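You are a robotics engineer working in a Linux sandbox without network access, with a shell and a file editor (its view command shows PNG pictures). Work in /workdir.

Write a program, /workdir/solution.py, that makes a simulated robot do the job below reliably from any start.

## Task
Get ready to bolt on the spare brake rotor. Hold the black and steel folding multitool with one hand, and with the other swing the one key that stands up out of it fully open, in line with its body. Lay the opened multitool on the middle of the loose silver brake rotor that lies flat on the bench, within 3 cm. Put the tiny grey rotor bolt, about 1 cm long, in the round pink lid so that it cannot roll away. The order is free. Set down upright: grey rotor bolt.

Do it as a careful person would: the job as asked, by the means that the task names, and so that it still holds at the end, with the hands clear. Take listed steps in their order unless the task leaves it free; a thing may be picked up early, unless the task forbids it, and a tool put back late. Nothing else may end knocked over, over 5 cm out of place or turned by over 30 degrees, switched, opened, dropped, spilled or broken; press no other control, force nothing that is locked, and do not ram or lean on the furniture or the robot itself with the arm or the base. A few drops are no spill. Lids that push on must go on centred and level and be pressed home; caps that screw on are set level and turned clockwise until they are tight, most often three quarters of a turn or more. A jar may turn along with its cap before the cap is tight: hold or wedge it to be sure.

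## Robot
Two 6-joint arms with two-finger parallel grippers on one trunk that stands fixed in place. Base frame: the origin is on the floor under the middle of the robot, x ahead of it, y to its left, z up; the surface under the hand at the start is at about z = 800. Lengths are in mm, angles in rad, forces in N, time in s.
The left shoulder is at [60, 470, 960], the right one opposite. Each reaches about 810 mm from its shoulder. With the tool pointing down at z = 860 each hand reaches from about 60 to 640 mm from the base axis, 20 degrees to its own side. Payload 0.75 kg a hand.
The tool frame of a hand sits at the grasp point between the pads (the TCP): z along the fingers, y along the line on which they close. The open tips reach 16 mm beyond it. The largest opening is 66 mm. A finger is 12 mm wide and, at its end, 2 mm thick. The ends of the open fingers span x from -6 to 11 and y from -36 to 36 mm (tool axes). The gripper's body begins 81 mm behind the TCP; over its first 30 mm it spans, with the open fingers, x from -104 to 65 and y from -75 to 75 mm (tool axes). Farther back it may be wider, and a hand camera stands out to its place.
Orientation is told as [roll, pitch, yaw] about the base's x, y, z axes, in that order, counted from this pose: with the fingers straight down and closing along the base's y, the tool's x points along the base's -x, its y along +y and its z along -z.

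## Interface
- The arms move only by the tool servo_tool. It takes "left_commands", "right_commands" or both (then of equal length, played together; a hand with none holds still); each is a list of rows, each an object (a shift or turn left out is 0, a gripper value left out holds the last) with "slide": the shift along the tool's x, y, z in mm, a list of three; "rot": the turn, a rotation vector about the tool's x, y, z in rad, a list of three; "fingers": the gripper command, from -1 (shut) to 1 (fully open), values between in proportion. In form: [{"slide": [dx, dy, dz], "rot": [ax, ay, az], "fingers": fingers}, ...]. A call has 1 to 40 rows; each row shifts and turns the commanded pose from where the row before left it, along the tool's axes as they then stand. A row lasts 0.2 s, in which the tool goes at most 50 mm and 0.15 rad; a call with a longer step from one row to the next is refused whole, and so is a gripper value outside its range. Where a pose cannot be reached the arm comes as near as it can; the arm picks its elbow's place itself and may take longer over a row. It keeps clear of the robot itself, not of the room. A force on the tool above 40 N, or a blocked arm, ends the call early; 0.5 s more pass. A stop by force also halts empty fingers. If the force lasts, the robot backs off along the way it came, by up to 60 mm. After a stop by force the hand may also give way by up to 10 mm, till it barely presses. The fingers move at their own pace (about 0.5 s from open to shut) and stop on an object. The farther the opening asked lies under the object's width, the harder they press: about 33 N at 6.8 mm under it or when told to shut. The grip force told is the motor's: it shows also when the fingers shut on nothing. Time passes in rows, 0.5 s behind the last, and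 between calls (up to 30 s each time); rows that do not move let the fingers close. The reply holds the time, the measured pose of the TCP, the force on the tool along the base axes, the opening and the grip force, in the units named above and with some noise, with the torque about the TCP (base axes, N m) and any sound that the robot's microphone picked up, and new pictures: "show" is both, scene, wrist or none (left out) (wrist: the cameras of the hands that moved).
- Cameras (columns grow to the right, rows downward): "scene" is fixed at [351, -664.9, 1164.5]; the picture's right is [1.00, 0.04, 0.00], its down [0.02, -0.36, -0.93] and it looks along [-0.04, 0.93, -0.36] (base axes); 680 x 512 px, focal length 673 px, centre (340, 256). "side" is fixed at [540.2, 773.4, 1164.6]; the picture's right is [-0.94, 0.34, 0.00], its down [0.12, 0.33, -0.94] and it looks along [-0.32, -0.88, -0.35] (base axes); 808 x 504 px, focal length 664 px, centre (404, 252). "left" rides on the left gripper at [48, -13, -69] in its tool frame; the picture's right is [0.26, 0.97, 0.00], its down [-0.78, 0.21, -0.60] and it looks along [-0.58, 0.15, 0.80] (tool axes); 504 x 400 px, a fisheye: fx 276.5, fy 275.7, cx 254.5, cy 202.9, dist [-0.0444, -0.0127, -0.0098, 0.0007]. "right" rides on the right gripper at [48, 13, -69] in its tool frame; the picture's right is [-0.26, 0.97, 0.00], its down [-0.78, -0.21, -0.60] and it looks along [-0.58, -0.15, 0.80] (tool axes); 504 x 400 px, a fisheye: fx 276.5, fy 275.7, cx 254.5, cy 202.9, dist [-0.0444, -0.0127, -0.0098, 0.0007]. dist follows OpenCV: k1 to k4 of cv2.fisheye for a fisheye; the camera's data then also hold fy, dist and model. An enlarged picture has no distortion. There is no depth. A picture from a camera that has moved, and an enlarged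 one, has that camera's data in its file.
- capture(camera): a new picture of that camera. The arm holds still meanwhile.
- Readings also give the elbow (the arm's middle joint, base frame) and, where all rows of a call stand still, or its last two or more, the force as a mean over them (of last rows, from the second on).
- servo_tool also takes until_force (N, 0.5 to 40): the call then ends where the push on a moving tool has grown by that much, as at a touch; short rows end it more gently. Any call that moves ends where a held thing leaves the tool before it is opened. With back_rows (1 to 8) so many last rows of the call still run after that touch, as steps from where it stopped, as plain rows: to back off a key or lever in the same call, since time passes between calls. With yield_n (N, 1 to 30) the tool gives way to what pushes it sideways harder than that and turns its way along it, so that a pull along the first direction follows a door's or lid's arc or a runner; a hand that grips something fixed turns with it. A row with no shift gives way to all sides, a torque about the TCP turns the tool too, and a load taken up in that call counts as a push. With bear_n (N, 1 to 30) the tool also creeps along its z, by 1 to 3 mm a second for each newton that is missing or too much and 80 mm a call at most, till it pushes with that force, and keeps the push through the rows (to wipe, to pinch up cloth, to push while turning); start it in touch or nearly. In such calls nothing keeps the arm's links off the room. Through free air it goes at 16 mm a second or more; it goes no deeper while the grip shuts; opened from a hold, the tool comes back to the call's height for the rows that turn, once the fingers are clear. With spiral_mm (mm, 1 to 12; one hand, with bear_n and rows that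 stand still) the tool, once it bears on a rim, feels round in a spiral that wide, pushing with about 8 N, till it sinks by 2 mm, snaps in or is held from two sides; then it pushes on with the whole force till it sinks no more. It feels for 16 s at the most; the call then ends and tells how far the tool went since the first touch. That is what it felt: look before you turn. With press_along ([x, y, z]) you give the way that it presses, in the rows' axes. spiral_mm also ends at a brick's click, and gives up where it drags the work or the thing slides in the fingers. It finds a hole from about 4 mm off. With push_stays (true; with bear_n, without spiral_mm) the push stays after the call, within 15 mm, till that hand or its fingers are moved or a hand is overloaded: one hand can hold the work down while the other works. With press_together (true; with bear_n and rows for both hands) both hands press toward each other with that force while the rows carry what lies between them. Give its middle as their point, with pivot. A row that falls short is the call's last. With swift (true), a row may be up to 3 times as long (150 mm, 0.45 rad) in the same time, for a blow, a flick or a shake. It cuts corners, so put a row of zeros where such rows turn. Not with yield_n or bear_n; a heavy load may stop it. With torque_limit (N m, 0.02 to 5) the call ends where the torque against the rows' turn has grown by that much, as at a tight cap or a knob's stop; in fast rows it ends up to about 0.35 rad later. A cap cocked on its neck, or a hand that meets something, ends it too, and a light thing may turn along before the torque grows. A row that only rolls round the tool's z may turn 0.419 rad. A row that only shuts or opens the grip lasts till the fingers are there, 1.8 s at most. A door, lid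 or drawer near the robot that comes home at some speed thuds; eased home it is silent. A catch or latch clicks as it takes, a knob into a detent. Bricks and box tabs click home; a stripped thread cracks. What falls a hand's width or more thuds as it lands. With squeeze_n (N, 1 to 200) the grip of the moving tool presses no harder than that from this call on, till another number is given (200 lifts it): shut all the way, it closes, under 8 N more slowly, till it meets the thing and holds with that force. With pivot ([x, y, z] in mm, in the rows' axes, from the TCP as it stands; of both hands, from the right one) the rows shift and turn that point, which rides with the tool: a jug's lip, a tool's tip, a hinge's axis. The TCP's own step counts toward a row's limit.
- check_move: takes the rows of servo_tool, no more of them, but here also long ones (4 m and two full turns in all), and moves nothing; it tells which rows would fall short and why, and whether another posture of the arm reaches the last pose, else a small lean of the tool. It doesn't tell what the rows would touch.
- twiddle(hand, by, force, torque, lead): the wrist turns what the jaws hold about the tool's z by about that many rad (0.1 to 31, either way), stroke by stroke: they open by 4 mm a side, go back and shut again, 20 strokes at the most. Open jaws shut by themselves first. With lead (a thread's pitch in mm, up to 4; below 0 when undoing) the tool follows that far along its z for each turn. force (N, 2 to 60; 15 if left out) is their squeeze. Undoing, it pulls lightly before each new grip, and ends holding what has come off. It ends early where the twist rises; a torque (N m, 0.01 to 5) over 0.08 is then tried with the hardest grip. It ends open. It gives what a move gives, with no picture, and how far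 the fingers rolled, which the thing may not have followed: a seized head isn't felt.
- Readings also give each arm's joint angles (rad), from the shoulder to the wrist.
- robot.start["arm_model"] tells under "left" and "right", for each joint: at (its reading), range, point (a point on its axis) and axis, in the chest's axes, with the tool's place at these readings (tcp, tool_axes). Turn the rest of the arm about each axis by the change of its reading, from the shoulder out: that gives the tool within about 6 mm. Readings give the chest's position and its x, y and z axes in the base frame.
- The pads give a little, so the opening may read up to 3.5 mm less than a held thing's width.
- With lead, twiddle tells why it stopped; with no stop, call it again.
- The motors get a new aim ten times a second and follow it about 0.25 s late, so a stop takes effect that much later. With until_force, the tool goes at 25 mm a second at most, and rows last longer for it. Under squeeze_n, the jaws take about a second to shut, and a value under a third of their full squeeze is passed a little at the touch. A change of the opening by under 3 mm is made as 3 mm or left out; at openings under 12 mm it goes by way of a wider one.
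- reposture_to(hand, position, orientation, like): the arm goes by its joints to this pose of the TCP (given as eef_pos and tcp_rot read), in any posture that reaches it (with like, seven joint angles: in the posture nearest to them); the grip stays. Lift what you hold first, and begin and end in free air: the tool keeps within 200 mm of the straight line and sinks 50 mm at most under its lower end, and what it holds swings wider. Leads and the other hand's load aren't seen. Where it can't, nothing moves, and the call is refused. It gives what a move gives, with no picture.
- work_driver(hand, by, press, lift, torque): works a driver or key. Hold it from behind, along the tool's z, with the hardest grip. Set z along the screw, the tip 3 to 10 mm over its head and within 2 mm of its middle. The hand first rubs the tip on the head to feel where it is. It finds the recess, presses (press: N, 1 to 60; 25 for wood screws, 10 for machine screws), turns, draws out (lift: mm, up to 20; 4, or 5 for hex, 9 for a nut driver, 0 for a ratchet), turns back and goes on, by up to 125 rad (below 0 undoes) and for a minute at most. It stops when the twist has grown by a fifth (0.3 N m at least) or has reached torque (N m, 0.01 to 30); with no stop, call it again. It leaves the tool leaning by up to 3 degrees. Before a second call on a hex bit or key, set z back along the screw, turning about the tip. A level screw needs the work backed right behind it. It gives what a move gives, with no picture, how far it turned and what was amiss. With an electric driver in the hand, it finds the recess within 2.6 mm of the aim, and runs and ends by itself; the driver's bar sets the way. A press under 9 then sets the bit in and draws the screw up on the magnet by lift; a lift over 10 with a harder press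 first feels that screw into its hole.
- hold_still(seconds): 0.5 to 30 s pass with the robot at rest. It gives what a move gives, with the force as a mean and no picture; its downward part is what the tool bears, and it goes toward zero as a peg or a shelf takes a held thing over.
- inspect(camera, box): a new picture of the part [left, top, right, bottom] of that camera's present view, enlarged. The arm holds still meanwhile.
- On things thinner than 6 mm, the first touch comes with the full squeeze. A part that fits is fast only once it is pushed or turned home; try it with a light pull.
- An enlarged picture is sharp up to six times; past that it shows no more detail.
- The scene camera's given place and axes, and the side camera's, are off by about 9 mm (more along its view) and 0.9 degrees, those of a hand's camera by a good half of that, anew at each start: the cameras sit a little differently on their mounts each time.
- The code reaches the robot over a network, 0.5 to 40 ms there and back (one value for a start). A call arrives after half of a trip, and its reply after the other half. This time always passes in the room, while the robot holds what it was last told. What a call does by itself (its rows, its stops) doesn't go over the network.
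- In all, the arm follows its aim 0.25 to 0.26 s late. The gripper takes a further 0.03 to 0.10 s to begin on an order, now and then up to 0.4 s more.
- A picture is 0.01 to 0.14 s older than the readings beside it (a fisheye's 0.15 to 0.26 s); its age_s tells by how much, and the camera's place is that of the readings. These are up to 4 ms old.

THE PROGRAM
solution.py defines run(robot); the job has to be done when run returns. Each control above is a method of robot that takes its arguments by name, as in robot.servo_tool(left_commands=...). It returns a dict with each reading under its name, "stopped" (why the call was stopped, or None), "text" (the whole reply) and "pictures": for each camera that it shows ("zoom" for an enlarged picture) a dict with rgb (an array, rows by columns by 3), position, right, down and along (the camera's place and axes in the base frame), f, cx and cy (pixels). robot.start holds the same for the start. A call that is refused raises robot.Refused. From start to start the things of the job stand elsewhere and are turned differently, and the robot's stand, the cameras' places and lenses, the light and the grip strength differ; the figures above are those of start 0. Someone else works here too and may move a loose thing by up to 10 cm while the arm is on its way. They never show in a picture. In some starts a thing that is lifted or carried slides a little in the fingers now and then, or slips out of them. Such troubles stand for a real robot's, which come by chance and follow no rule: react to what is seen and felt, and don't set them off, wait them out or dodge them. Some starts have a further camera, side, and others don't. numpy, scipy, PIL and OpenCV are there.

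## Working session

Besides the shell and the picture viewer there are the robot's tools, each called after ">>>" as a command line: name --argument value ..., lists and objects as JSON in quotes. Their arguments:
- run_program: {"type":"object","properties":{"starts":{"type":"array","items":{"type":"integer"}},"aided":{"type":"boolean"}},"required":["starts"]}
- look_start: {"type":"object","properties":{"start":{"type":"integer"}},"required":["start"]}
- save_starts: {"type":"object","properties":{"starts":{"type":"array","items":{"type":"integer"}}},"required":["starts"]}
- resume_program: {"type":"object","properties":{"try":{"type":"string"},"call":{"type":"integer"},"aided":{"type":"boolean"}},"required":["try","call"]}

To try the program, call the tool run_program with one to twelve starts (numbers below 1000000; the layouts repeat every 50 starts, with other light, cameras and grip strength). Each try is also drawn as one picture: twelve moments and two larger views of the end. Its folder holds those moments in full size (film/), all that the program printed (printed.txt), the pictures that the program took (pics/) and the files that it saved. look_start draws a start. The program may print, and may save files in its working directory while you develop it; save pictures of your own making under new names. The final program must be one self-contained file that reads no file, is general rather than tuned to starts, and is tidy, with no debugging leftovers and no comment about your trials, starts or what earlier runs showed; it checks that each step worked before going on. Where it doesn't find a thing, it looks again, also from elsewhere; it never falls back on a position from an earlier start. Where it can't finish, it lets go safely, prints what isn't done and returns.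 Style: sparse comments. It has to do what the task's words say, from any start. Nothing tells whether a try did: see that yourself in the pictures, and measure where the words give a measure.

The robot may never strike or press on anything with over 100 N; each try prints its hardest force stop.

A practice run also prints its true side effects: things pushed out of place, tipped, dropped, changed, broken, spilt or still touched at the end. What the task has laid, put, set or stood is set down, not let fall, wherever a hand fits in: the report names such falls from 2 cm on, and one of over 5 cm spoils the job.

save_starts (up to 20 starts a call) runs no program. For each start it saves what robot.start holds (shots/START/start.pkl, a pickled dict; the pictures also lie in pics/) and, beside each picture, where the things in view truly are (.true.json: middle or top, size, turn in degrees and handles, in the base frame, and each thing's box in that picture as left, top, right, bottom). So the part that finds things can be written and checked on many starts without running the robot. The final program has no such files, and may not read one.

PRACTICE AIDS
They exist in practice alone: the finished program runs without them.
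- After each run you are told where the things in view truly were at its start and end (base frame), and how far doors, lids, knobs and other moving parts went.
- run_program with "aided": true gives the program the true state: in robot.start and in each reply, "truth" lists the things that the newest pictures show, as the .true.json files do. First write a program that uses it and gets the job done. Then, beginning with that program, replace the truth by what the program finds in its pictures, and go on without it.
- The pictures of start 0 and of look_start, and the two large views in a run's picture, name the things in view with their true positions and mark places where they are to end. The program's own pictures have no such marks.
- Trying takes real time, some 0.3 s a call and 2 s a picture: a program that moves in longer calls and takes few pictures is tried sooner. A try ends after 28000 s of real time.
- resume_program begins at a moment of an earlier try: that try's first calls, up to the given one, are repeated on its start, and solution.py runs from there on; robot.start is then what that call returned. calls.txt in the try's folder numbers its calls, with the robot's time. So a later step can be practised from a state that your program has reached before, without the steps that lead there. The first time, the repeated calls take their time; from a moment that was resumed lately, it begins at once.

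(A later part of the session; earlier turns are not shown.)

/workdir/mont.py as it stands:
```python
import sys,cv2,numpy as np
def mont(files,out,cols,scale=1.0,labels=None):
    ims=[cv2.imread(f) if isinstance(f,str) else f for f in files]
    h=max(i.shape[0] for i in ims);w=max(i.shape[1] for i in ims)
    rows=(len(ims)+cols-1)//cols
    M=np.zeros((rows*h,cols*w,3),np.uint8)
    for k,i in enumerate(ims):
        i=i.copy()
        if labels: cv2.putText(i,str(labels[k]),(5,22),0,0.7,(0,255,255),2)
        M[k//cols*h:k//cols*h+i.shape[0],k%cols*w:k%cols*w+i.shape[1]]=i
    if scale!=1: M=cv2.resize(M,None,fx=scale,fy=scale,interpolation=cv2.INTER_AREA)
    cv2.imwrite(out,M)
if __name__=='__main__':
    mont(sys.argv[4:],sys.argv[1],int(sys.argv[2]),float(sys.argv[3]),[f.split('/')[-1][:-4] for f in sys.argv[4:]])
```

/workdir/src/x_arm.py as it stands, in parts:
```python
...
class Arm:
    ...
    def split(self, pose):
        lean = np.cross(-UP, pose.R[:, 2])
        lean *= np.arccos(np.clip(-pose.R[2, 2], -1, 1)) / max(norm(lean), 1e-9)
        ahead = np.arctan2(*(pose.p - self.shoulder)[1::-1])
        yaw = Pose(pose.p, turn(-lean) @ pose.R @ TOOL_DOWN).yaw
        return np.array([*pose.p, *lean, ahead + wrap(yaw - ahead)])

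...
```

>>> run_program --starts '[466,468,469,470,471,472,474,475,476,477,480,482]'

```text
start 466: the program ran to its end; ended at 342 s after 227 calls; force stops 0; side effects: none; picture: runs/052_start466/film.png
truly, at the start (base frame, mm): folding multitool middle [523.0, -97.0, 807.0], turned -90.0 degrees; star key middle [531.0, -123.0, 821.0], turned to 70.0 degrees (shut 0.0, open 180.0); slotted brake rotor middle [497.0, 223.0, 801.0], turned -158.0 degrees; spare bolt middle [473.0, -141.0, 805.0], turned -119.0 degrees; pink lid top [320.0, -89.0, 802.0], turned 101.0 degrees; pink tub lid middle [320.0, -89.0, 806.0], turned 101.0 degrees; four millimetre key middle [515.0, -82.0, 807.0], turned to -0.0 degrees (shut 0.0, open 180.0); five millimetre key middle [526.0, -85.0, 807.0], turned to -0.0 degrees (shut 0.0, open 180.0); thinnest hex key middle [536.0, -76.0, 807.0], turned to -0.0 degrees (shut 0.0, open 180.0); three millimetre key middle [509.0, -116.0, 807.0], turned to -0.0 degrees (shut 0.0, open 180.0); cross-head key middle [520.0, -115.0, 807.0], turned to -0.0 degrees (shut 0.0, open 180.0); pink rag middle [624.0, -424.0, 816.0], its own corners [[625.0, -274.0, 803.0], [603.0, -524.0, 803.0], [605.0, -567.0, 806.0], [737.0, -359.0, 808.0]], 38% lying open; combination pliers middle [761.0, -357.0, 805.0], turned -173.0 degrees; pliers handle middle [757.0, -375.0, 805.0], turned to 0.0 degrees (shut 0.0, open 32.0)
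truly, at the end (base frame, mm): folding multitool middle [499.0, 229.0, 809.0], turned -90.0 degrees; star key middle [507.0, 184.0, 809.0], turned to 180.0 degrees (shut 0.0, open 180.0); slotted brake rotor middle [497.0, 223.0, 801.0], turned -158.0 degrees; spare bolt middle [310.0, -106.0, 807.0], turned -104.0 degrees; pink lid top [320.0, -88.0, 802.0], turned 101.0 degrees; four millimetre key middle [491.0, 245.0, 809.0], turned to -0.0 degrees (shut 0.0, open 180.0); five millimetre key middle [502.0, 242.0, 809.0], turned to -0.0 degrees (shut 0.0, open 180.0); thinnest hex key middle [512.0, 251.0, 809.0], turned to -0.0 degrees (shut 0.0, open 180.0); three millimetre key middle [486.0, 210.0, 809.0], turned to -0.0 degrees (shut 0.0, open 180.0); cross-head key middle [496.0, 212.0, 809.0], turned to -0.0 degrees (shut 0.0, open 180.0); pink tub lid middle [320.0, -88.0, 806.0], turned 101.0 degrees; pink rag middle [624.0, -424.0, 816.0], its own corners [[625.0, -274.0, 803.0], [603.0, -524.0, 803.0], [605.0, -567.0, 806.0], [737.0, -359.0, 808.0]], 38% lying open; green star driver middle [380.0, 829.0, 806.0], turned -90.0 degrees
truly, parts that move: star key turns from 0 (shut) to 180 (open) degrees: 70 at the start, 70 to 180 on the way, 180 at the end; four millimetre key turns from 0 (shut) to 180 (open) degrees: -0 at the start, -0 to -0 on the way, -0 at the end; five millimetre key turns from 0 (shut) to 180 (open) degrees: -0 at the start, -0 to -0 on the way, -0 at the end; thinnest hex key turns from 0 (shut) to 180 (open) degrees: -0 at the start, -0 to -0 on the way, -0 at the end; three millimetre key turns from 0 (shut) to 180 (open) degrees: -0 at the start, -0 to -0 on the way, -0 at the end; cross-head key turns from 0 (shut) to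 180 (open) degrees: -0 at the start, -0 to -0 on the way, -0 at the end; pliers handle turns from 0 (shut) to 32 (open) degrees: 0 at the start, 0 to 0 on the way, 0 at the end

start 468: the program ran to its end; ended at 454 s after 289 calls; force stops 0; side effects: none; picture: runs/052_start468/film.png
truly, at the start (base frame, mm): folding multitool middle [537.0, -31.0, 807.0], turned -90.0 degrees; star key middle [545.0, -57.0, 821.0], turned to 70.0 degrees (shut 0.0, open 180.0); slotted brake rotor middle [362.0, 235.0, 801.0], turned 119.0 degrees; spare bolt middle [470.0, -228.0, 805.0], turned 118.0 degrees; pink lid top [311.0, -240.0, 802.0], turned 92.0 degrees; pink tub lid middle [311.0, -240.0, 806.0], turned 92.0 degrees; three millimetre key middle [523.0, -50.0, 807.0], turned to -0.0 degrees (shut 0.0, open 180.0); cross-head key middle [534.0, -49.0, 807.0], turned to -0.0 degrees (shut 0.0, open 180.0); four millimetre key middle [529.0, -16.0, 807.0], turned to -0.0 degrees (shut 0.0, open 180.0); five millimetre key middle [540.0, -19.0, 807.0], turned to -0.0 degrees (shut 0.0, open 180.0); thinnest hex key middle [550.0, -10.0, 807.0], turned to -0.0 degrees (shut 0.0, open 180.0); pink rag middle [624.0, -474.0, 816.0], its own corners [[625.0, -324.0, 803.0], [603.0, -574.0, 803.0], [605.0, -617.0, 806.0], [737.0, -409.0, 808.0]], 38% lying open
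truly, at the end (base frame, mm): folding multitool middle [364.0, 242.0, 809.0], turned -97.0 degrees; star key middle [367.0, 195.0, 809.0], turned to 180.0 degrees (shut 0.0, open 180.0); slotted brake rotor middle [362.0, 235.0, 801.0], turned 119.0 degrees; spare bolt middle [297.0, -253.0, 807.0], turned 128.0 degrees; pink lid top [311.0, -240.0, 802.0], turned 92.0 degrees; four millimetre key middle [358.0, 258.0, 809.0], turned to -0.0 degrees (shut 0.0, open 180.0); five millimetre key middle [368.0, 254.0, 809.0], turned to -0.0 degrees (shut 0.0, open 180.0); thinnest hex key middle [380.0, 261.0, 809.0], turned to -0.0 degrees (shut 0.0, open 180.0); pink tub lid middle [311.0, -240.0, 806.0], turned 92.0 degrees; three millimetre key middle [349.0, 224.0, 809.0], turned to -0.0 degrees (shut 0.0, open 180.0); cross-head key middle [360.0, 224.0, 809.0], turned to -0.0 degrees (shut 0.0, open 180.0); green star driver middle [380.0, 779.0, 806.0], turned -90.0 degrees; pink rag middle [624.0, -474.0, 816.0], its own corners [[625.0, -324.0, 803.0], [603.0, -574.0, 803.0], [605.0, -617.0, 806.0], [737.0, -409.0, 808.0]], 38% lying open
truly, parts that move: star key turns from 0 (shut) to 180 (open) degrees: 70 at the start, 70 to 180 on the way, 180 at the end; three millimetre key turns from 0 (shut) to 180 (open) degrees: -0 at the start, -0 to -0 on the way, -0 at the end; cross-head key turns from 0 (shut) to 180 (open) degrees: -0 at the start, -0 to -0 on the way, -0 at the end; four millimetre key turns from 0 (shut) to 180 (open) degrees: -0 at the start, -0 to -0 on the way, -0 at the end; five millimetre key turns from 0 (shut) to 180 (open) degrees: -0 at the start, -0 to -0 on the way, -0 at the end; thinnest hex key turns from 0 (shut) to 180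 (open) degrees: -0 at the start, -0 to -0 on the way, -0 at the end; pliers handle turns from 0 (shut) to 32 (open) degrees: 0 at the start, 0 to 0 on the way, 0 at the end

start 469: the program ran to its end; ended at 346 s after 227 calls; force stops 0; side effects: none; picture: runs/052_start469/film.png
truly, at the start (base frame, mm): folding multitool middle [490.0, 63.0, 807.0], turned -90.0 degrees; star key middle [498.0, 37.0, 821.0], turned to 70.0 degrees (shut 0.0, open 180.0); slotted brake rotor middle [361.0, 245.0, 801.0], turned 34.0 degrees; spare bolt middle [529.0, -224.0, 805.0], turned 37.0 degrees; pink lid top [340.0, -206.0, 802.0], turned -53.0 degrees; pink tub lid middle [340.0, -206.0, 806.0], turned -53.0 degrees; four millimetre key middle [482.0, 78.0, 807.0], turned to -0.0 degrees (shut 0.0, open 180.0); five millimetre key middle [493.0, 76.0, 807.0], turned to -0.0 degrees (shut 0.0, open 180.0); three millimetre key middle [477.0, 44.0, 807.0], turned to -0.0 degrees (shut 0.0, open 180.0); thinnest hex key middle [504.0, 85.0, 807.0], turned to -0.0 degrees (shut 0.0, open 180.0); cross-head key middle [487.0, 45.0, 807.0], turned to -0.0 degrees (shut 0.0, open 180.0); pink rag middle [624.0, -424.0, 816.0], its own corners [[625.0, -274.0, 803.0], [603.0, -524.0, 803.0], [605.0, -567.0, 806.0], [737.0, -359.0, 808.0]], 38% lying open
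truly, at the end (base frame, mm): folding multitool middle [363.0, 250.0, 809.0], turned -95.0 degrees; star key middle [367.0, 203.0, 809.0], turned to 180.0 degrees (shut 0.0, open 180.0); slotted brake rotor middle [361.0, 245.0, 801.0], turned 34.0 degrees; spare bolt middle [325.0, -220.0, 807.0], turned 8.0 degrees; pink lid top [341.0, -205.0, 802.0], turned -53.0 degrees; four millimetre key middle [356.0, 266.0, 809.0], turned to -0.0 degrees (shut 0.0, open 180.0); five millimetre key middle [367.0, 262.0, 809.0], turned to -0.0 degrees (shut 0.0, open 180.0); thinnest hex key middle [378.0, 270.0, 809.0], turned to -0.0 degrees (shut 0.0, open 180.0); three millimetre key middle [348.0, 232.0, 809.0], turned to -0.0 degrees (shut 0.0, open 180.0); cross-head key middle [359.0, 232.0, 809.0], turned to -0.0 degrees (shut 0.0, open 180.0); pink tub lid middle [341.0, -205.0, 806.0], turned -53.0 degrees; pink rag middle [624.0, -424.0, 816.0], its own corners [[625.0, -274.0, 803.0], [603.0, -524.0, 803.0], [605.0, -567.0, 806.0], [737.0, -359.0, 808.0]], 38% lying open; green star driver middle [380.0, 829.0, 806.0], turned -90.0 degrees; grey shop towel middle [379.0, -800.0, 806.0], its own corners [[238.0, -649.0, 805.0], [252.0, -946.0, 803.0], [507.0, -951.0, 807.0], [518.0, -653.0, 803.0]], 89% lying open
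truly, parts that move: star key turns from 0 (shut) to 180 (open) degrees: 70 at the start, 70 to 180 on the way, 180 at the end; four millimetre key turns from 0 (shut) to 180 (open) degrees: -0 at the start, -0 to -0 on the way, -0 at the end; five millimetre key turns from 0 (shut) to 180 (open) degrees: -0 at the start, -0 to -0 on the way, -0 at the end; three millimetre key turns from 0 (shut) to 180 (open) degrees: -0 at the start, -0 to -0 on the way, -0 at the end; thinnest hex key turns from 0 (shut) to 180 (open) degrees: -0 at the start, -0 to -0 on the way, -0 at the end; cross-head key turns from 0 (shut) to 180 (open) degrees: -0 at the start, -0 to -0 on the way, -0 at the end; pliers handle turns from 0 (shut) to 32 (open) degrees: 0 at the start, 0 to 0 on the way, 0 at the end

start 470: the program ran to its end; ended at 397 s after 257 calls; force stops 0; side effects: none; picture: runs/052_start470/film.png
truly, at the start (base frame, mm): folding multitool middle [536.0, 49.0, 807.0], turned -90.0 degrees; star key middle [544.0, 23.0, 821.0], turned to 70.0 degrees (shut 0.0, open 180.0); slotted brake rotor middle [399.0, 251.0, 801.0], turned 58.0 degrees; spare bolt middle [506.0, -171.0, 805.0], turned -112.0 degrees; pink lid top [365.0, -166.0, 802.0], turned -90.0 degrees; pink tub lid middle [365.0, -166.0, 806.0], turned -90.0 degrees; four millimetre key middle [528.0, 64.0, 807.0], turned to -0.0 degrees (shut 0.0, open 180.0); three millimetre key middle [523.0, 30.0, 807.0], turned to -0.0 degrees (shut 0.0, open 180.0); five millimetre key middle [539.0, 62.0, 807.0], turned to -0.0 degrees (shut 0.0, open 180.0); cross-head key middle [533.0, 31.0, 807.0], turned to -0.0 degrees (shut 0.0, open 180.0); thinnest hex key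 middle [549.0, 71.0, 807.0], turned to -0.0 degrees (shut 0.0, open 180.0)
truly, at the end (base frame, mm): folding multitool middle [402.0, 259.0, 809.0], turned -93.0 degrees; star key middle [407.0, 212.0, 809.0], turned to 180.0 degrees (shut 0.0, open 180.0); slotted brake rotor middle [399.0, 251.0, 801.0], turned 59.0 degrees; spare bolt middle [350.0, -181.0, 807.0], turned -145.0 degrees; pink lid top [365.0, -166.0, 802.0], turned -90.0 degrees; four millimetre key middle [394.0, 274.0, 809.0], turned to -0.0 degrees (shut 0.0, open 180.0); five millimetre key middle [405.0, 271.0, 809.0], turned to -0.0 degrees (shut 0.0, open 180.0); thinnest hex key middle [416.0, 279.0, 809.0], turned to -0.0 degrees (shut 0.0, open 180.0); three millimetre key middle [387.0, 240.0, 809.0], turned to -0.0 degrees (shut 0.0, open 180.0); cross-head key middle [398.0, 241.0, 809.0], turned to -0.0 degrees (shut 0.0, open 180.0); pink tub lid middle [365.0, -166.0, 806.0], turned -90.0 degrees; green star driver middle [430.0, 779.0, 806.0], turned -90.0 degrees; pink rag middle [674.0, -474.0, 816.0], its own corners [[675.0, -323.0, 803.0], [653.0, -574.0, 803.0], [656.0, -617.0, 806.0], [787.0, -408.0, 808.0]], 38% lying open
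truly, parts that move: star key turns from 0 (shut) to 180 (open) degrees: 70 at the start, 69 to 180 on the way, 180 at the end; four millimetre key turns from 0 (shut) to 180 (open) degrees: -0 at the start, -0 to -0 on the way, -0 at the end; three millimetre key turns from 0 (shut) to 180 (open) degrees: -0 at the start, -0 to -0 on the way, -0 at the end; five millimetre key turns from 0 (shut) to 180 (open) degrees: -0 at the start, -0 to -0 on the way, -0 at the end; cross-head key turns from 0 (shut) to 180 (open) degrees: -0 at the start, -0 to -0 on the way, -0 at the end; thinnest hex key turns from 0 (shut) to 180 (open) degrees: -0 at the start, -0 to -0 on the way, -0 at the end; pliers handle turns from 0 (shut) to 32 (open) degrees: 0 at the start, 0 to 0 on the way, 0 at the end

start 471: the program ran to its end; ended at 333 s after 220 calls; force stops 0; side effects: none; picture: runs/052_start471/film.png
truly, at the start (base frame, mm): folding multitool middle [569.0, 2.0, 807.0], turned -90.0 degrees; star key middle [577.0, -24.0, 821.0], turned to 70.0 degrees (shut 0.0, open 180.0); slotted brake rotor middle [377.0, 136.0, 801.0], turned 105.0 degrees; spare bolt middle [404.0, -262.0, 805.0], turned -160.0 degrees; pink lid top [391.0, -100.0, 802.0], turned -33.0 degrees; pink tub lid middle [391.0, -100.0, 806.0], turned -33.0 degrees; four millimetre key middle [561.0, 17.0, 807.0], turned to -0.0 degrees (shut 0.0, open 180.0); five millimetre key middle [572.0, 14.0, 807.0], turned to -0.0 degrees (shut 0.0, open 180.0); three millimetre key middle [555.0, -17.0, 807.0], turned to -0.0 degrees (shut 0.0, open 180.0); thinnest hex key middle [583.0, 23.0, 807.0], turned to -0.0 degrees (shut 0.0, open 180.0); cross-head key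 middle [566.0, -16.0, 807.0], turned to -0.0 degrees (shut 0.0, open 180.0)
truly, at the end (base frame, mm): folding multitool middle [379.0, 143.0, 809.0], turned -95.0 degrees; star key middle [383.0, 96.0, 809.0], turned to 180.0 degrees (shut 0.0, open 180.0); slotted brake rotor middle [377.0, 136.0, 801.0], turned 105.0 degrees; spare bolt middle [377.0, -116.0, 807.0], turned -143.0 degrees; pink lid top [391.0, -100.0, 802.0], turned -33.0 degrees; four millimetre key middle [372.0, 159.0, 809.0], turned to -0.0 degrees (shut 0.0, open 180.0); thinnest hex key middle [394.0, 163.0, 809.0], turned to -0.0 degrees (shut 0.0, open 180.0); five millimetre key middle [382.0, 155.0, 809.0], turned to -0.0 degrees (shut 0.0, open 180.0); three millimetre key middle [364.0, 125.0, 809.0], turned to -0.0 degrees (shut 0.0, open 180.0); cross-head key middle [375.0, 125.0, 809.0], turned to -0.0 degrees (shut 0.0, open 180.0); pink tub lid middle [391.0, -100.0, 806.0], turned -33.0 degrees; green star driver middle [430.0, 779.0, 806.0], turned -90.0 degrees
truly, parts that move: star key turns from 0 (shut) to 180 (open) degrees: 70 at the start, 70 to 180 on the way, 180 at the end; four millimetre key turns from 0 (shut) to 180 (open) degrees: -0 at the start, -0 to -0 on the way, -0 at the end; five millimetre key turns from 0 (shut) to 180 (open) degrees: -0 at the start, -0 to -0 on the way, -0 at the end; three millimetre key turns from 0 (shut) to 180 (open) degrees: -0 at the start, -0 to -0 on the way, -0 at the end; thinnest hex key turns from 0 (shut) to 180 (open) degrees: -0 at the start, -0 to -0 on the way, -0 at the end; cross-head key turns from 0 (shut) to 180 (open) degrees: -0 at the start, -0 to -0 on the way, -0 at the end; pliers handle turns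 from 0 (shut) to 32 (open) degrees: 0 at the start, 0 to 0 on the way, 0 at the end

start 472: the program ran to its end; ended at 332 s after 221 calls; force stops 0; side effects: none; picture: runs/052_start472/film.png
truly, at the start (base frame, mm): folding multitool middle [522.0, -26.0, 807.0], turned -90.0 degrees; star key middle [530.0, -52.0, 821.0], turned to 70.0 degrees (shut 0.0, open 180.0); slotted brake rotor middle [313.0, 167.0, 801.0], turned 151.0 degrees; spare bolt middle [480.0, -241.0, 805.0], turned 86.0 degrees; pink lid top [344.0, -189.0, 802.0], turned 76.0 degrees; pink tub lid middle [344.0, -189.0, 806.0], turned 76.0 degrees; three millimetre key middle [509.0, -45.0, 807.0], turned to -0.0 degrees (shut 0.0, open 180.0); four millimetre key middle [514.0, -11.0, 807.0], turned to -0.0 degrees (shut 0.0, open 180.0); cross-head key middle [519.0, -44.0, 807.0], turned to -0.0 degrees (shut 0.0, open 180.0); five millimetre key middle [525.0, -13.0, 807.0], turned to -0.0 degrees (shut 0.0, open 180.0); thinnest hex key middle [535.0, -4.0, 807.0], turned to -0.0 degrees (shut 0.0, open 180.0); pink rag middle [624.0, -474.0, 816.0], its own corners [[625.0, -323.0, 803.0], [603.0, -574.0, 803.0], [606.0, -617.0, 806.0], [737.0, -408.0, 808.0]], 38% lying open
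truly, at the end (base frame, mm): folding multitool middle [318.0, 176.0, 809.0], turned -103.0 degrees; star key middle [315.0, 130.0, 809.0], turned to 180.0 degrees (shut 0.0, open 180.0); slotted brake rotor middle [313.0, 167.0, 801.0], turned 151.0 degrees; spare bolt middle [329.0, -205.0, 807.0], turned 18.0 degrees; pink lid top [344.0, -189.0, 802.0], turned 76.0 degrees; four millimetre key middle [313.0, 193.0, 809.0], turned to -0.0 degrees (shut 0.0, open 180.0); thinnest hex key middle [336.0, 194.0, 809.0], turned to -0.0 degrees (shut 0.0, open 180.0); five millimetre key middle [323.0, 188.0, 809.0], turned to -0.0 degrees (shut 0.0, open 180.0); pink tub lid middle [344.0, -189.0, 806.0], turned 76.0 degrees; three millimetre key middle [300.0, 161.0, 809.0], turned to -0.0 degrees (shut 0.0, open 180.0); cross-head key middle [311.0, 160.0, 809.0], turned to -0.0 degrees (shut 0.0, open 180.0); green star driver middle [380.0, 779.0, 806.0], turned -90.0 degrees; pink rag middle [624.0, -474.0, 816.0], its own corners [[625.0, -323.0, 803.0], [603.0, -574.0, 803.0], [606.0, -617.0, 806.0], [737.0, -408.0, 808.0]], 38% lying open
truly, parts that move: star key turns from 0 (shut) to 180 (open) degrees: 70 at the start, 70 to 180 on the way, 180 at the end; three millimetre key turns from 0 (shut) to 180 (open) degrees: -0 at the start, -0 to -0 on the way, -0 at the end; four millimetre key turns from 0 (shut) to 180 (open) degrees: -0 at the start, -0 to -0 on the way, -0 at the end; cross-head key turns from 0 (shut) to 180 (open) degrees: -0 at the start, -0 to -0 on the way, -0 at the end; five millimetre key turns from 0 (shut) to 180 (open) degrees: -0 at the start, -0 to -0 on the way, -0 at the end; thinnest hex key turns from 0 (shut) to 180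 (open) degrees: -0 at the start, -0 to -0 on the way, -0 at the end; pliers handle turns from 0 (shut) to 32 (open) degrees: 0 at the start, 0 to 0 on the way, 0 at the end; mountain bike axle turns from 0 (shut) to 360 (open) degrees: -0 at the start, -0 to -0 on the way, -0 at the end

start 474: the program ran to its end; ended at 337 s after 216 calls; force stops 0; side effects: none; picture: runs/052_start474/film.png
truly, at the start (base frame, mm): folding multitool middle [531.0, 43.0, 807.0], turned -90.0 degrees; star key middle [539.0, 17.0, 821.0], turned to 70.0 degrees (shut 0.0, open 180.0); slotted brake rotor middle [431.0, 194.0, 801.0], turned 142.0 degrees; spare bolt middle [415.0, -281.0, 805.0], turned 124.0 degrees; pink lid top [355.0, -53.0, 802.0], turned 80.0 degrees; pink tub lid middle [355.0, -53.0, 806.0], turned 80.0 degrees; three millimetre key middle [518.0, 24.0, 807.0], turned to -0.0 degrees (shut 0.0, open 180.0); cross-head key middle [528.0, 25.0, 807.0], turned to -0.0 degrees (shut 0.0, open 180.0); four millimetre key middle [523.0, 58.0, 807.0], turned to -0.0 degrees (shut 0.0, open 180.0); five millimetre key middle [534.0, 56.0, 807.0], turned to -0.0 degrees (shut 0.0, open 180.0); thinnest hex key middle [544.0, 65.0, 807.0], turned to -0.0 degrees (shut 0.0, open 180.0); pink rag middle [624.0, -424.0, 816.0], its own corners [[625.0, -273.0, 803.0], [603.0, -524.0, 803.0], [606.0, -567.0, 806.0], [737.0, -358.0, 808.0]], 38% lying open
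truly, at the end (base frame, mm): folding multitool middle [433.0, 203.0, 809.0], turned -98.0 degrees; star key middle [435.0, 157.0, 809.0], turned to 180.0 degrees (shut 0.0, open 180.0); slotted brake rotor middle [431.0, 194.0, 801.0], turned 142.0 degrees; spare bolt middle [342.0, -71.0, 807.0], turned 151.0 degrees; pink lid top [355.0, -53.0, 802.0], turned 80.0 degrees; four millimetre key middle [427.0, 219.0, 809.0], turned to -0.0 degrees (shut 0.0, open 180.0); five millimetre key middle [437.0, 215.0, 809.0], turned to -0.0 degrees (shut 0.0, open 180.0); thinnest hex key middle [449.0, 223.0, 809.0], turned to -0.0 degrees (shut 0.0, open 180.0); three millimetre key middle [417.0, 186.0, 809.0], turned to -0.0 degrees (shut 0.0, open 180.0); cross-head key middle [428.0, 186.0, 809.0], turned to -0.0 degrees (shut 0.0, open 180.0); pink rag middle [624.0, -424.0, 816.0], its own corners [[625.0, -273.0, 803.0], [603.0, -524.0, 803.0], [606.0, -567.0, 806.0], [737.0, -358.0, 808.0]], 38% lying open; pink tub lid middle [355.0, -53.0, 806.0], turned 80.0 degrees; green star driver middle [380.0, 829.0, 806.0], turned -90.0 degrees
truly, parts that move: star key turns from 0 (shut) to 180 (open) degrees: 70 at the start, 70 to 180 on the way, 180 at the end; three millimetre key turns from 0 (shut) to 180 (open) degrees: -0 at the start, -0 to -0 on the way, -0 at the end; cross-head key turns from 0 (shut) to 180 (open) degrees: -0 at the start, -0 to -0 on the way, -0 at the end; four millimetre key turns from 0 (shut) to 180 (open) degrees: -0 at the start, -0 to -0 on the way, -0 at the end; five millimetre key turns from 0 (shut) to 180 (open) degrees: -0 at the start, -0 to -0 on the way, -0 at the end; thinnest hex key turns from 0 (shut) to 180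 (open) degrees: -0 at the start, -0 to -0 on the way, -0 at the end; pliers handle turns from 0 (shut) to 32 (open) degrees: 0 at the start, 0 to 0 on the way, 0 at the end; mountain bike axle turns from 0 (shut) to 360 (open) degrees: -0 at the start, -0 to -0 on the way, -0 at the end

start 475: the program ran to its end; ended at 357 s after 236 calls; force stops 0; side effects: none; picture: runs/052_start475/film.png
truly, at the start (base frame, mm): folding multitool middle [503.0, 104.0, 807.0], turned -90.0 degrees; star key middle [511.0, 78.0, 821.0], turned to 70.0 degrees (shut 0.0, open 180.0); slotted brake rotor middle [310.0, 162.0, 801.0], turned -14.0 degrees; spare bolt middle [531.0, -173.0, 805.0], turned -65.0 degrees; pink lid top [311.0, -74.0, 802.0], turned -178.0 degrees; pink tub lid middle [311.0, -74.0, 806.0], turned -178.0 degrees; four millimetre key middle [495.0, 119.0, 807.0], turned to -0.0 degrees (shut 0.0, open 180.0); three millimetre key middle [490.0, 85.0, 807.0], turned to -0.0 degrees (shut 0.0, open 180.0); five millimetre key middle [506.0, 116.0, 807.0], turned to -0.0 degrees (shut 0.0, open 180.0); cross-head key middle [500.0, 86.0, 807.0], turned to -0.0 degrees (shut 0.0, open 180.0); thinnest hex key middle [517.0, 126.0, 807.0], turned to -0.0 degrees (shut 0.0, open 180.0)
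truly, at the end (base frame, mm): folding multitool middle [313.0, 169.0, 809.0], turned -100.0 degrees; star key middle [313.0, 123.0, 809.0], turned to 180.0 degrees (shut 0.0, open 180.0); slotted brake rotor middle [310.0, 162.0, 801.0], turned -14.0 degrees; spare bolt middle [299.0, -90.0, 807.0], turned -71.0 degrees; pink lid top [311.0, -75.0, 802.0], turned -178.0 degrees; four millimetre key middle [308.0, 186.0, 809.0], turned to -0.0 degrees (shut 0.0, open 180.0); thinnest hex key middle [330.0, 188.0, 809.0], turned to -0.0 degrees (shut 0.0, open 180.0); five millimetre key middle [318.0, 181.0, 809.0], turned to -0.0 degrees (shut 0.0, open 180.0); three millimetre key middle [297.0, 153.0, 809.0], turned to -0.0 degrees (shut 0.0, open 180.0); cross-head key middle [308.0, 153.0, 809.0], turned to -0.0 degrees (shut 0.0, open 180.0); pink rag middle [624.0, -424.0, 816.0], its own corners [[625.0, -274.0, 803.0], [603.0, -524.0, 803.0], [605.0, -567.0, 806.0], [737.0, -359.0, 808.0]], 38% lying open; pink tub lid middle [311.0, -75.0, 806.0], turned -178.0 degrees; green star driver middle [380.0, 829.0, 806.0], turned -90.0 degrees; grey shop towel middle [379.0, -800.0, 806.0], its own corners [[238.0, -649.0, 805.0], [252.0, -946.0, 803.0], [507.0, -951.0, 807.0], [518.0, -653.0, 803.0]], 89% lying open
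truly, parts that move: star key turns from 0 (shut) to 180 (open) degrees: 70 at the start, 70 to 180 on the way, 180 at the end; four millimetre key turns from 0 (shut) to 180 (open) degrees: -0 at the start, -0 to -0 on the way, -0 at the end; three millimetre key turns from 0 (shut) to 180 (open) degrees: -0 at the start, -0 to -0 on the way, -0 at the end; five millimetre key turns from 0 (shut) to 180 (open) degrees: -0 at the start, -0 to -0 on the way, -0 at the end; cross-head key turns from 0 (shut) to 180 (open) degrees: -0 at the start, -0 to -0 on the way, -0 at the end; thinnest hex key turns from 0 (shut) to 180 (open) degrees: -0 at the start, -0 to -0 on the way, -0 at the end; pliers handle turns from 0 (shut) to 32 (open) degrees: 0 at the start, 0 to 0 on the way, 0 at the end

start 476: the program ran to its end; ended at 307 s after 208 calls; force stops 0; side effects: none; picture: runs/052_start476/film.png
truly, at the start (base frame, mm): folding multitool middle [531.0, -40.0, 807.0], turned -90.0 degrees; star key middle [539.0, -66.0, 821.0], turned to 70.0 degrees (shut 0.0, open 180.0); slotted brake rotor middle [495.0, 142.0, 801.0], turned -89.0 degrees; spare bolt middle [501.0, -241.0, 805.0], turned -91.0 degrees; pink lid top [330.0, -56.0, 802.0], turned 100.0 degrees; pink tub lid middle [330.0, -56.0, 806.0], turned 100.0 degrees; four millimetre key middle [523.0, -25.0, 807.0], turned to -0.0 degrees (shut 0.0, open 180.0); five millimetre key middle [534.0, -28.0, 807.0], turned to -0.0 degrees (shut 0.0, open 180.0); three millimetre key middle [517.0, -59.0, 807.0], turned to -0.0 degrees (shut 0.0, open 180.0); thinnest hex key middle [544.0, -19.0, 807.0], turned to -0.0 degrees (shut 0.0, open 180.0); cross-head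 key middle [528.0, -58.0, 807.0], turned to -0.0 degrees (shut 0.0, open 180.0)
truly, at the end (base frame, mm): folding multitool middle [496.0, 147.0, 809.0], turned -88.0 degrees; star key middle [506.0, 101.0, 809.0], turned to 180.0 degrees (shut 0.0, open 180.0); slotted brake rotor middle [495.0, 142.0, 801.0], turned -89.0 degrees; spare bolt middle [318.0, -73.0, 807.0], turned -61.0 degrees; pink lid top [331.0, -55.0, 802.0], turned 101.0 degrees; four millimetre key middle [488.0, 162.0, 809.0], turned to -0.0 degrees (shut 0.0, open 180.0); thinnest hex key middle [509.0, 169.0, 809.0], turned to -0.0 degrees (shut 0.0, open 180.0); five millimetre key middle [498.0, 160.0, 809.0], turned to -0.0 degrees (shut 0.0, open 180.0); pink rag middle [624.0, -424.0, 816.0], its own corners [[625.0, -274.0, 803.0], [603.0, -524.0, 803.0], [605.0, -567.0, 806.0], [737.0, -359.0, 808.0]], 38% lying open; three millimetre key middle [483.0, 127.0, 809.0], turned to -0.0 degrees (shut 0.0, open 180.0); cross-head key middle [494.0, 129.0, 809.0], turned to -0.0 degrees (shut 0.0, open 180.0); pink tub lid middle [331.0, -55.0, 806.0], turned 101.0 degrees; green star driver middle [380.0, 829.0, 806.0], turned -90.0 degrees; grey shop towel middle [379.0, -800.0, 806.0], its own corners [[238.0, -649.0, 805.0], [252.0, -946.0, 803.0], [507.0, -951.0, 807.0], [518.0, -653.0, 803.0]], 89% lying open
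truly, parts that move: star key turns from 0 (shut) to 180 (open) degrees: 70 at the start, 70 to 180 on the way, 180 at the end; four millimetre key turns from 0 (shut) to 180 (open) degrees: -0 at the start, -0 to -0 on the way, -0 at the end; five millimetre key turns from 0 (shut) to 180 (open) degrees: -0 at the start, -0 to -0 on the way, -0 at the end; three millimetre key turns from 0 (shut) to 180 (open) degrees: -0 at the start, -0 to -0 on the way, -0 at the end; thinnest hex key turns from 0 (shut) to 180 (open) degrees: -0 at the start, -0 to -0 on the way, -0 at the end; cross-head key turns from 0 (shut) to 180 (open) degrees: -0 at the start, -0 to -0 on the way, -0 at the end; pliers handle turns from 0 (shut) to 32 (open) degrees: 0 at the start, 0 to 0 on the way, 0 at the end; mountain bike axle turns from 0 (shut) to 360 (open) degrees: -0 at the start, -0 to -0 on the way, -0 at the end

start 477: the program ran to its end; ended at 411 s after 270 calls; force stops 0; side effects: none; picture: runs/052_start477/film.png
truly, at the start (base frame, mm): folding multitool middle [522.0, -90.0, 807.0], turned -90.0 degrees; star key middle [530.0, -116.0, 821.0], turned to 70.0 degrees (shut 0.0, open 180.0); slotted brake rotor middle [369.0, 195.0, 801.0], turned 176.0 degrees; spare bolt middle [377.0, -306.0, 805.0], turned -149.0 degrees; pink lid top [337.0, -45.0, 802.0], turned -85.0 degrees; pink tub lid middle [337.0, -45.0, 806.0], turned -85.0 degrees; four millimetre key middle [514.0, -75.0, 807.0], turned to -0.0 degrees (shut 0.0, open 180.0); five millimetre key middle [525.0, -78.0, 807.0], turned to -0.0 degrees (shut 0.0, open 180.0); thinnest hex key middle [535.0, -69.0, 807.0], turned to -0.0 degrees (shut 0.0, open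 180.0); three millimetre key middle [508.0, -109.0, 807.0], turned to -0.0 degrees (shut 0.0, open 180.0); cross-head key middle [519.0, -108.0, 807.0], turned to -0.0 degrees (shut 0.0, open 180.0); pink rag middle [624.0, -424.0, 816.0], its own corners [[625.0, -274.0, 803.0], [603.0, -524.0, 803.0], [605.0, -567.0, 806.0], [737.0, -359.0, 808.0]], 38% lying open
truly, at the end (base frame, mm): folding multitool middle [369.0, 203.0, 809.0], turned -90.0 degrees; star key middle [377.0, 157.0, 809.0], turned to 180.0 degrees (shut 0.0, open 180.0); slotted brake rotor middle [369.0, 195.0, 801.0], turned 176.0 degrees; spare bolt middle [324.0, -60.0, 807.0], turned -117.0 degrees; pink lid top [337.0, -45.0, 802.0], turned -85.0 degrees; four millimetre key middle [361.0, 218.0, 809.0], turned to -0.0 degrees (shut 0.0, open 180.0); thinnest hex key middle [383.0, 225.0, 809.0], turned to -0.0 degrees (shut 0.0, open 180.0); five millimetre key middle [372.0, 216.0, 809.0], turned to -0.0 degrees (shut 0.0, open 180.0); three millimetre key middle [356.0, 184.0, 809.0], turned to -0.0 degrees (shut 0.0, open 180.0); cross-head key middle [367.0, 185.0, 809.0], turned to -0.0 degrees (shut 0.0, open 180.0); pink rag middle [624.0, -424.0, 816.0], its own corners [[625.0, -274.0, 803.0], [603.0, -524.0, 803.0], [605.0, -567.0, 806.0], [737.0, -359.0, 808.0]], 38% lying open; pink tub lid middle [337.0, -45.0, 806.0], turned -85.0 degrees; green star driver middle [380.0, 829.0, 806.0], turned -90.0 degrees
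truly, parts that move: star key turns from 0 (shut) to 180 (open) degrees: 70 at the start, 69.1 to 180 on the way, 180 at the end; four millimetre key turns from 0 (shut) to 180 (open) degrees: -0 at the start, -0 to -0 on the way, -0 at the end; five millimetre key turns from 0 (shut) to 180 (open) degrees: -0 at the start, -0 to -0 on the way, -0 at the end; thinnest hex key turns from 0 (shut) to 180 (open) degrees: -0 at the start, -0 to -0 on the way, -0 at the end; three millimetre key turns from 0 (shut) to 180 (open) degrees: -0 at the start, -0 to -0 on the way, -0 at the end; cross-head key turns from 0 (shut) to 180 (open) degrees: -0 at the start, -0 to -0 on the way, -0 at the end; pliers handle turns from 0 (shut) to 32 (open) degrees: 0 at the start, 0 to 0 on the way, 0 at the end

start 480: the program ran to its end; ended at 350 s after 227 calls; force stops 0; side effects: none; picture: runs/052_start480/film.png
truly, at the start (base frame, mm): folding multitool middle [511.0, 162.0, 807.0], turned -90.0 degrees; star key middle [519.0, 136.0, 821.0], turned to 70.0 degrees (shut 0.0, open 180.0); slotted brake rotor middle [373.0, 310.0, 801.0], turned 175.0 degrees; spare bolt middle [315.0, -169.0, 805.0], turned 68.0 degrees; pink lid top [334.0, -6.0, 802.0], turned -99.0 degrees; pink tub lid middle [334.0, -6.0, 806.0], turned -99.0 degrees; four millimetre key middle [503.0, 177.0, 807.0], turned to -0.0 degrees (shut 0.0, open 180.0); five millimetre key middle [514.0, 175.0, 807.0], turned to -0.0 degrees (shut 0.0, open 180.0); thinnest hex key middle [524.0, 184.0, 807.0], turned to -0.0 degrees (shut 0.0, open 180.0); three millimetre key middle [498.0, 143.0, 807.0], turned to -0.0 degrees (shut 0.0, open 180.0); cross-head key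 middle [508.0, 144.0, 807.0], turned to -0.0 degrees (shut 0.0, open 180.0); pink rag middle [624.0, -374.0, 816.0], its own corners [[625.0, -223.0, 803.0], [603.0, -474.0, 803.0], [606.0, -517.0, 806.0], [737.0, -308.0, 808.0]], 38% lying open
truly, at the end (base frame, mm): folding multitool middle [375.0, 317.0, 809.0], turned -86.0 degrees; star key middle [386.0, 272.0, 809.0], turned to 180.0 degrees (shut 0.0, open 180.0); slotted brake rotor middle [373.0, 310.0, 801.0], turned 175.0 degrees; spare bolt middle [323.0, -24.0, 807.0], turned 77.0 degrees; pink lid top [334.0, -6.0, 802.0], turned -99.0 degrees; four millimetre key middle [366.0, 332.0, 809.0], turned to -0.0 degrees (shut 0.0, open 180.0); five millimetre key middle [377.0, 330.0, 809.0], turned to -0.0 degrees (shut 0.0, open 180.0); thinnest hex key middle [387.0, 339.0, 809.0], turned to -0.0 degrees (shut 0.0, open 180.0); three millimetre key middle [363.0, 297.0, 809.0], turned to -0.0 degrees (shut 0.0, open 180.0); cross-head key middle [374.0, 299.0, 809.0], turned to -0.0 degrees (shut 0.0, open 180.0); pink rag middle [624.0, -374.0, 816.0], its own corners [[625.0, -223.0, 803.0], [603.0, -474.0, 803.0], [606.0, -517.0, 806.0], [737.0, -308.0, 808.0]], 38% lying open; grey shop towel middle [379.0, -750.0, 806.0], its own corners [[238.0, -599.0, 805.0], [252.0, -896.0, 803.0], [507.0, -900.0, 807.0], [518.0, -603.0, 803.0]], 89% lying open
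truly, parts that move: star key turns from 0 (shut) to 180 (open) degrees: 70 at the start, 70 to 180 on the way, 180 at the end; four millimetre key turns from 0 (shut) to 180 (open) degrees: -0 at the start, -0 to -0 on the way, -0 at the end; five millimetre key turns from 0 (shut) to 180 (open) degrees: -0 at the start, -0 to -0 on the way, -0 at the end; thinnest hex key turns from 0 (shut) to 180 (open) degrees: -0 at the start, -0 to -0 on the way, -0 at the end; three millimetre key turns from 0 (shut) to 180 (open) degrees: -0 at the start, -0 to -0 on the way, -0 at the end; cross-head key turns from 0 (shut) to 180 (open) degrees: -0 at the start, -0 to -0 on the way, -0 at the end; pliers handle turns from 0 (shut) to 32 (open) degrees: 0 at the start, 0 to 0 on the way, 0 at the end

start 482: the program ran to its end; ended at 619 s after 381 calls; force stops 0; side effects: none; picture: runs/052_start482/film.png
truly, at the start (base frame, mm): folding multitool middle [527.0, 50.0, 807.0], turned -90.0 degrees; star key middle [535.0, 24.0, 821.0], turned to 70.0 degrees (shut 0.0, open 180.0); slotted brake rotor middle [377.0, 326.0, 801.0], turned -80.0 degrees; spare bolt middle [335.0, -198.0, 805.0], turned 173.0 degrees; pink lid top [347.0, 14.0, 802.0], turned -173.0 degrees; pink tub lid middle [347.0, 14.0, 806.0], turned -173.0 degrees; three millimetre key middle [514.0, 31.0, 807.0], turned to -0.0 degrees (shut 0.0, open 180.0); cross-head key middle [524.0, 32.0, 807.0], turned to -0.0 degrees (shut 0.0, open 180.0); four millimetre key middle [519.0, 65.0, 807.0], turned to -0.0 degrees (shut 0.0, open 180.0); five millimetre key middle [530.0, 63.0, 807.0], turned to -0.0 degrees (shut 0.0, open 180.0); thinnest hex key middle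 [540.0, 72.0, 807.0], turned to -0.0 degrees (shut 0.0, open 180.0)
truly, at the end (base frame, mm): folding multitool middle [379.0, 334.0, 809.0], turned -94.0 degrees; star key middle [384.0, 288.0, 809.0], turned to 180.0 degrees (shut 0.0, open 180.0); slotted brake rotor middle [377.0, 326.0, 801.0], turned -80.0 degrees; spare bolt middle [333.0, -7.0, 807.0], turned -142.0 degrees; pink lid top [347.0, 15.0, 802.0], turned -173.0 degrees; four millimetre key middle [372.0, 350.0, 809.0], turned to -0.0 degrees (shut 0.0, open 180.0); five millimetre key middle [383.0, 346.0, 809.0], turned to -0.0 degrees (shut 0.0, open 180.0); three millimetre key middle [365.0, 315.0, 809.0], turned to -0.0 degrees (shut 0.0, open 180.0); thinnest hex key middle [394.0, 354.0, 809.0], turned to -0.0 degrees (shut 0.0, open 180.0); cross-head key middle [376.0, 316.0, 809.0], turned to -0.0 degrees (shut 0.0, open 180.0); pink rag middle [624.0, -374.0, 816.0], its own corners [[625.0, -223.0, 803.0], [603.0, -474.0, 803.0], [606.0, -517.0, 806.0], [737.0, -308.0, 808.0]], 38% lying open; grey shop towel middle [379.0, -750.0, 806.0], its own corners [[238.0, -599.0, 805.0], [252.0, -896.0, 803.0], [507.0, -900.0, 807.0], [518.0, -603.0, 803.0]], 89% lying open
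truly, parts that move: star key turns from 0 (shut) to 180 (open) degrees: 70 at the start, 69.9 to 180 on the way, 180 at the end; three millimetre key turns from 0 (shut) to 180 (open) degrees: -0 at the start, -0 to -0 on the way, -0 at the end; cross-head key turns from 0 (shut) to 180 (open) degrees: -0 at the start, -0 to -0 on the way, -0 at the end; four millimetre key turns from 0 (shut) to 180 (open) degrees: -0 at the start, -0 to -0 on the way, -0 at the end; five millimetre key turns from 0 (shut) to 180 (open) degrees: -0 at the start, -0 to -0 on the way, -0 at the end; thinnest hex key turns from 0 (shut) to 180 (open) degrees: -0 at the start, -0 to -0 on the way, -0 at the end; pliers handle turns from 0 (shut) to 32 (open) degrees: 0 at the start, 0 to 0 on the way, 0 at the end; mountain bike axle turns from 0 (shut) to 360 (open) degrees: -0 at the start, -0 to -0 on the way, -0 at the end
```

```bash
cd /workdir; for d in runs/052_start*; do echo "${d#runs/} printed=$(wc -c < $d/printed.txt) $(grep reposture $d/calls.txt | cut -d' ' -f1 | tr '\n' ' ')"; done
cat > rec.py <<'EOF'
# rec.py out RUN_START... : the last picture before each recovery and the first two after it
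import glob,cv2,sys
from mont import mont
ims=[];labs=[]
for name in sys.argv[2:]:
    d=glob.glob(f'runs/*_start{name}')[-1]
    calls=[l.split() for l in open(d+'/calls.txt')]
    pc=[int(c[0]) for c in calls if c[3] in('inspect','capture')]
    fs=[f for f in sorted(glob.glob(d+'/pics/*.png')) if not f.split('/')[-1].startswith('000')]
    m=dict(zip(pc,fs))
    rp=[int(c[0]) for c in calls if c[3]=='reposture_to'][2:-2:2]
    for r in rp:
        before=[c for c in pc if c<r][-2:]; after=[c for c in pc if c>r][:1]
        for c in before+after:
            i=cv2.imread(m[c]); k=210/max(i.shape[:2]); ims.append(cv2.resize(i,None,fx=k,fy=k,interpolation=cv2.INTER_AREA)); labs.append(f'{name}:{c}' + (f' r{r}' if c==before[0] else ''))
mont(ims,sys.argv[1],6,1.0,labs)
EOF
python3 rec.py v/a.png 482 468 470 477 452 453 460
```

```text
052_start466 printed=0 1 2 225 227 
052_start468 printed=0 1 2 191 195 287 289 
052_start469 printed=0 1 2 225 227 
052_start470 printed=0 1 2 100 105 255 257 
052_start471 printed=0 1 2 218 220 
052_start472 printed=0 1 2 30 32 219 221 
052_start474 printed=0 1 2 214 216 
052_start475 printed=0 1 2 234 236 
052_start476 printed=0 1 2 206 208 
052_start477 printed=0 1 2 86 88 268 270 
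052_start480 printed=0 1 2 225 227 
052_start482 printed=0 1 2 103 107 221 225 283 287 379 381 
```

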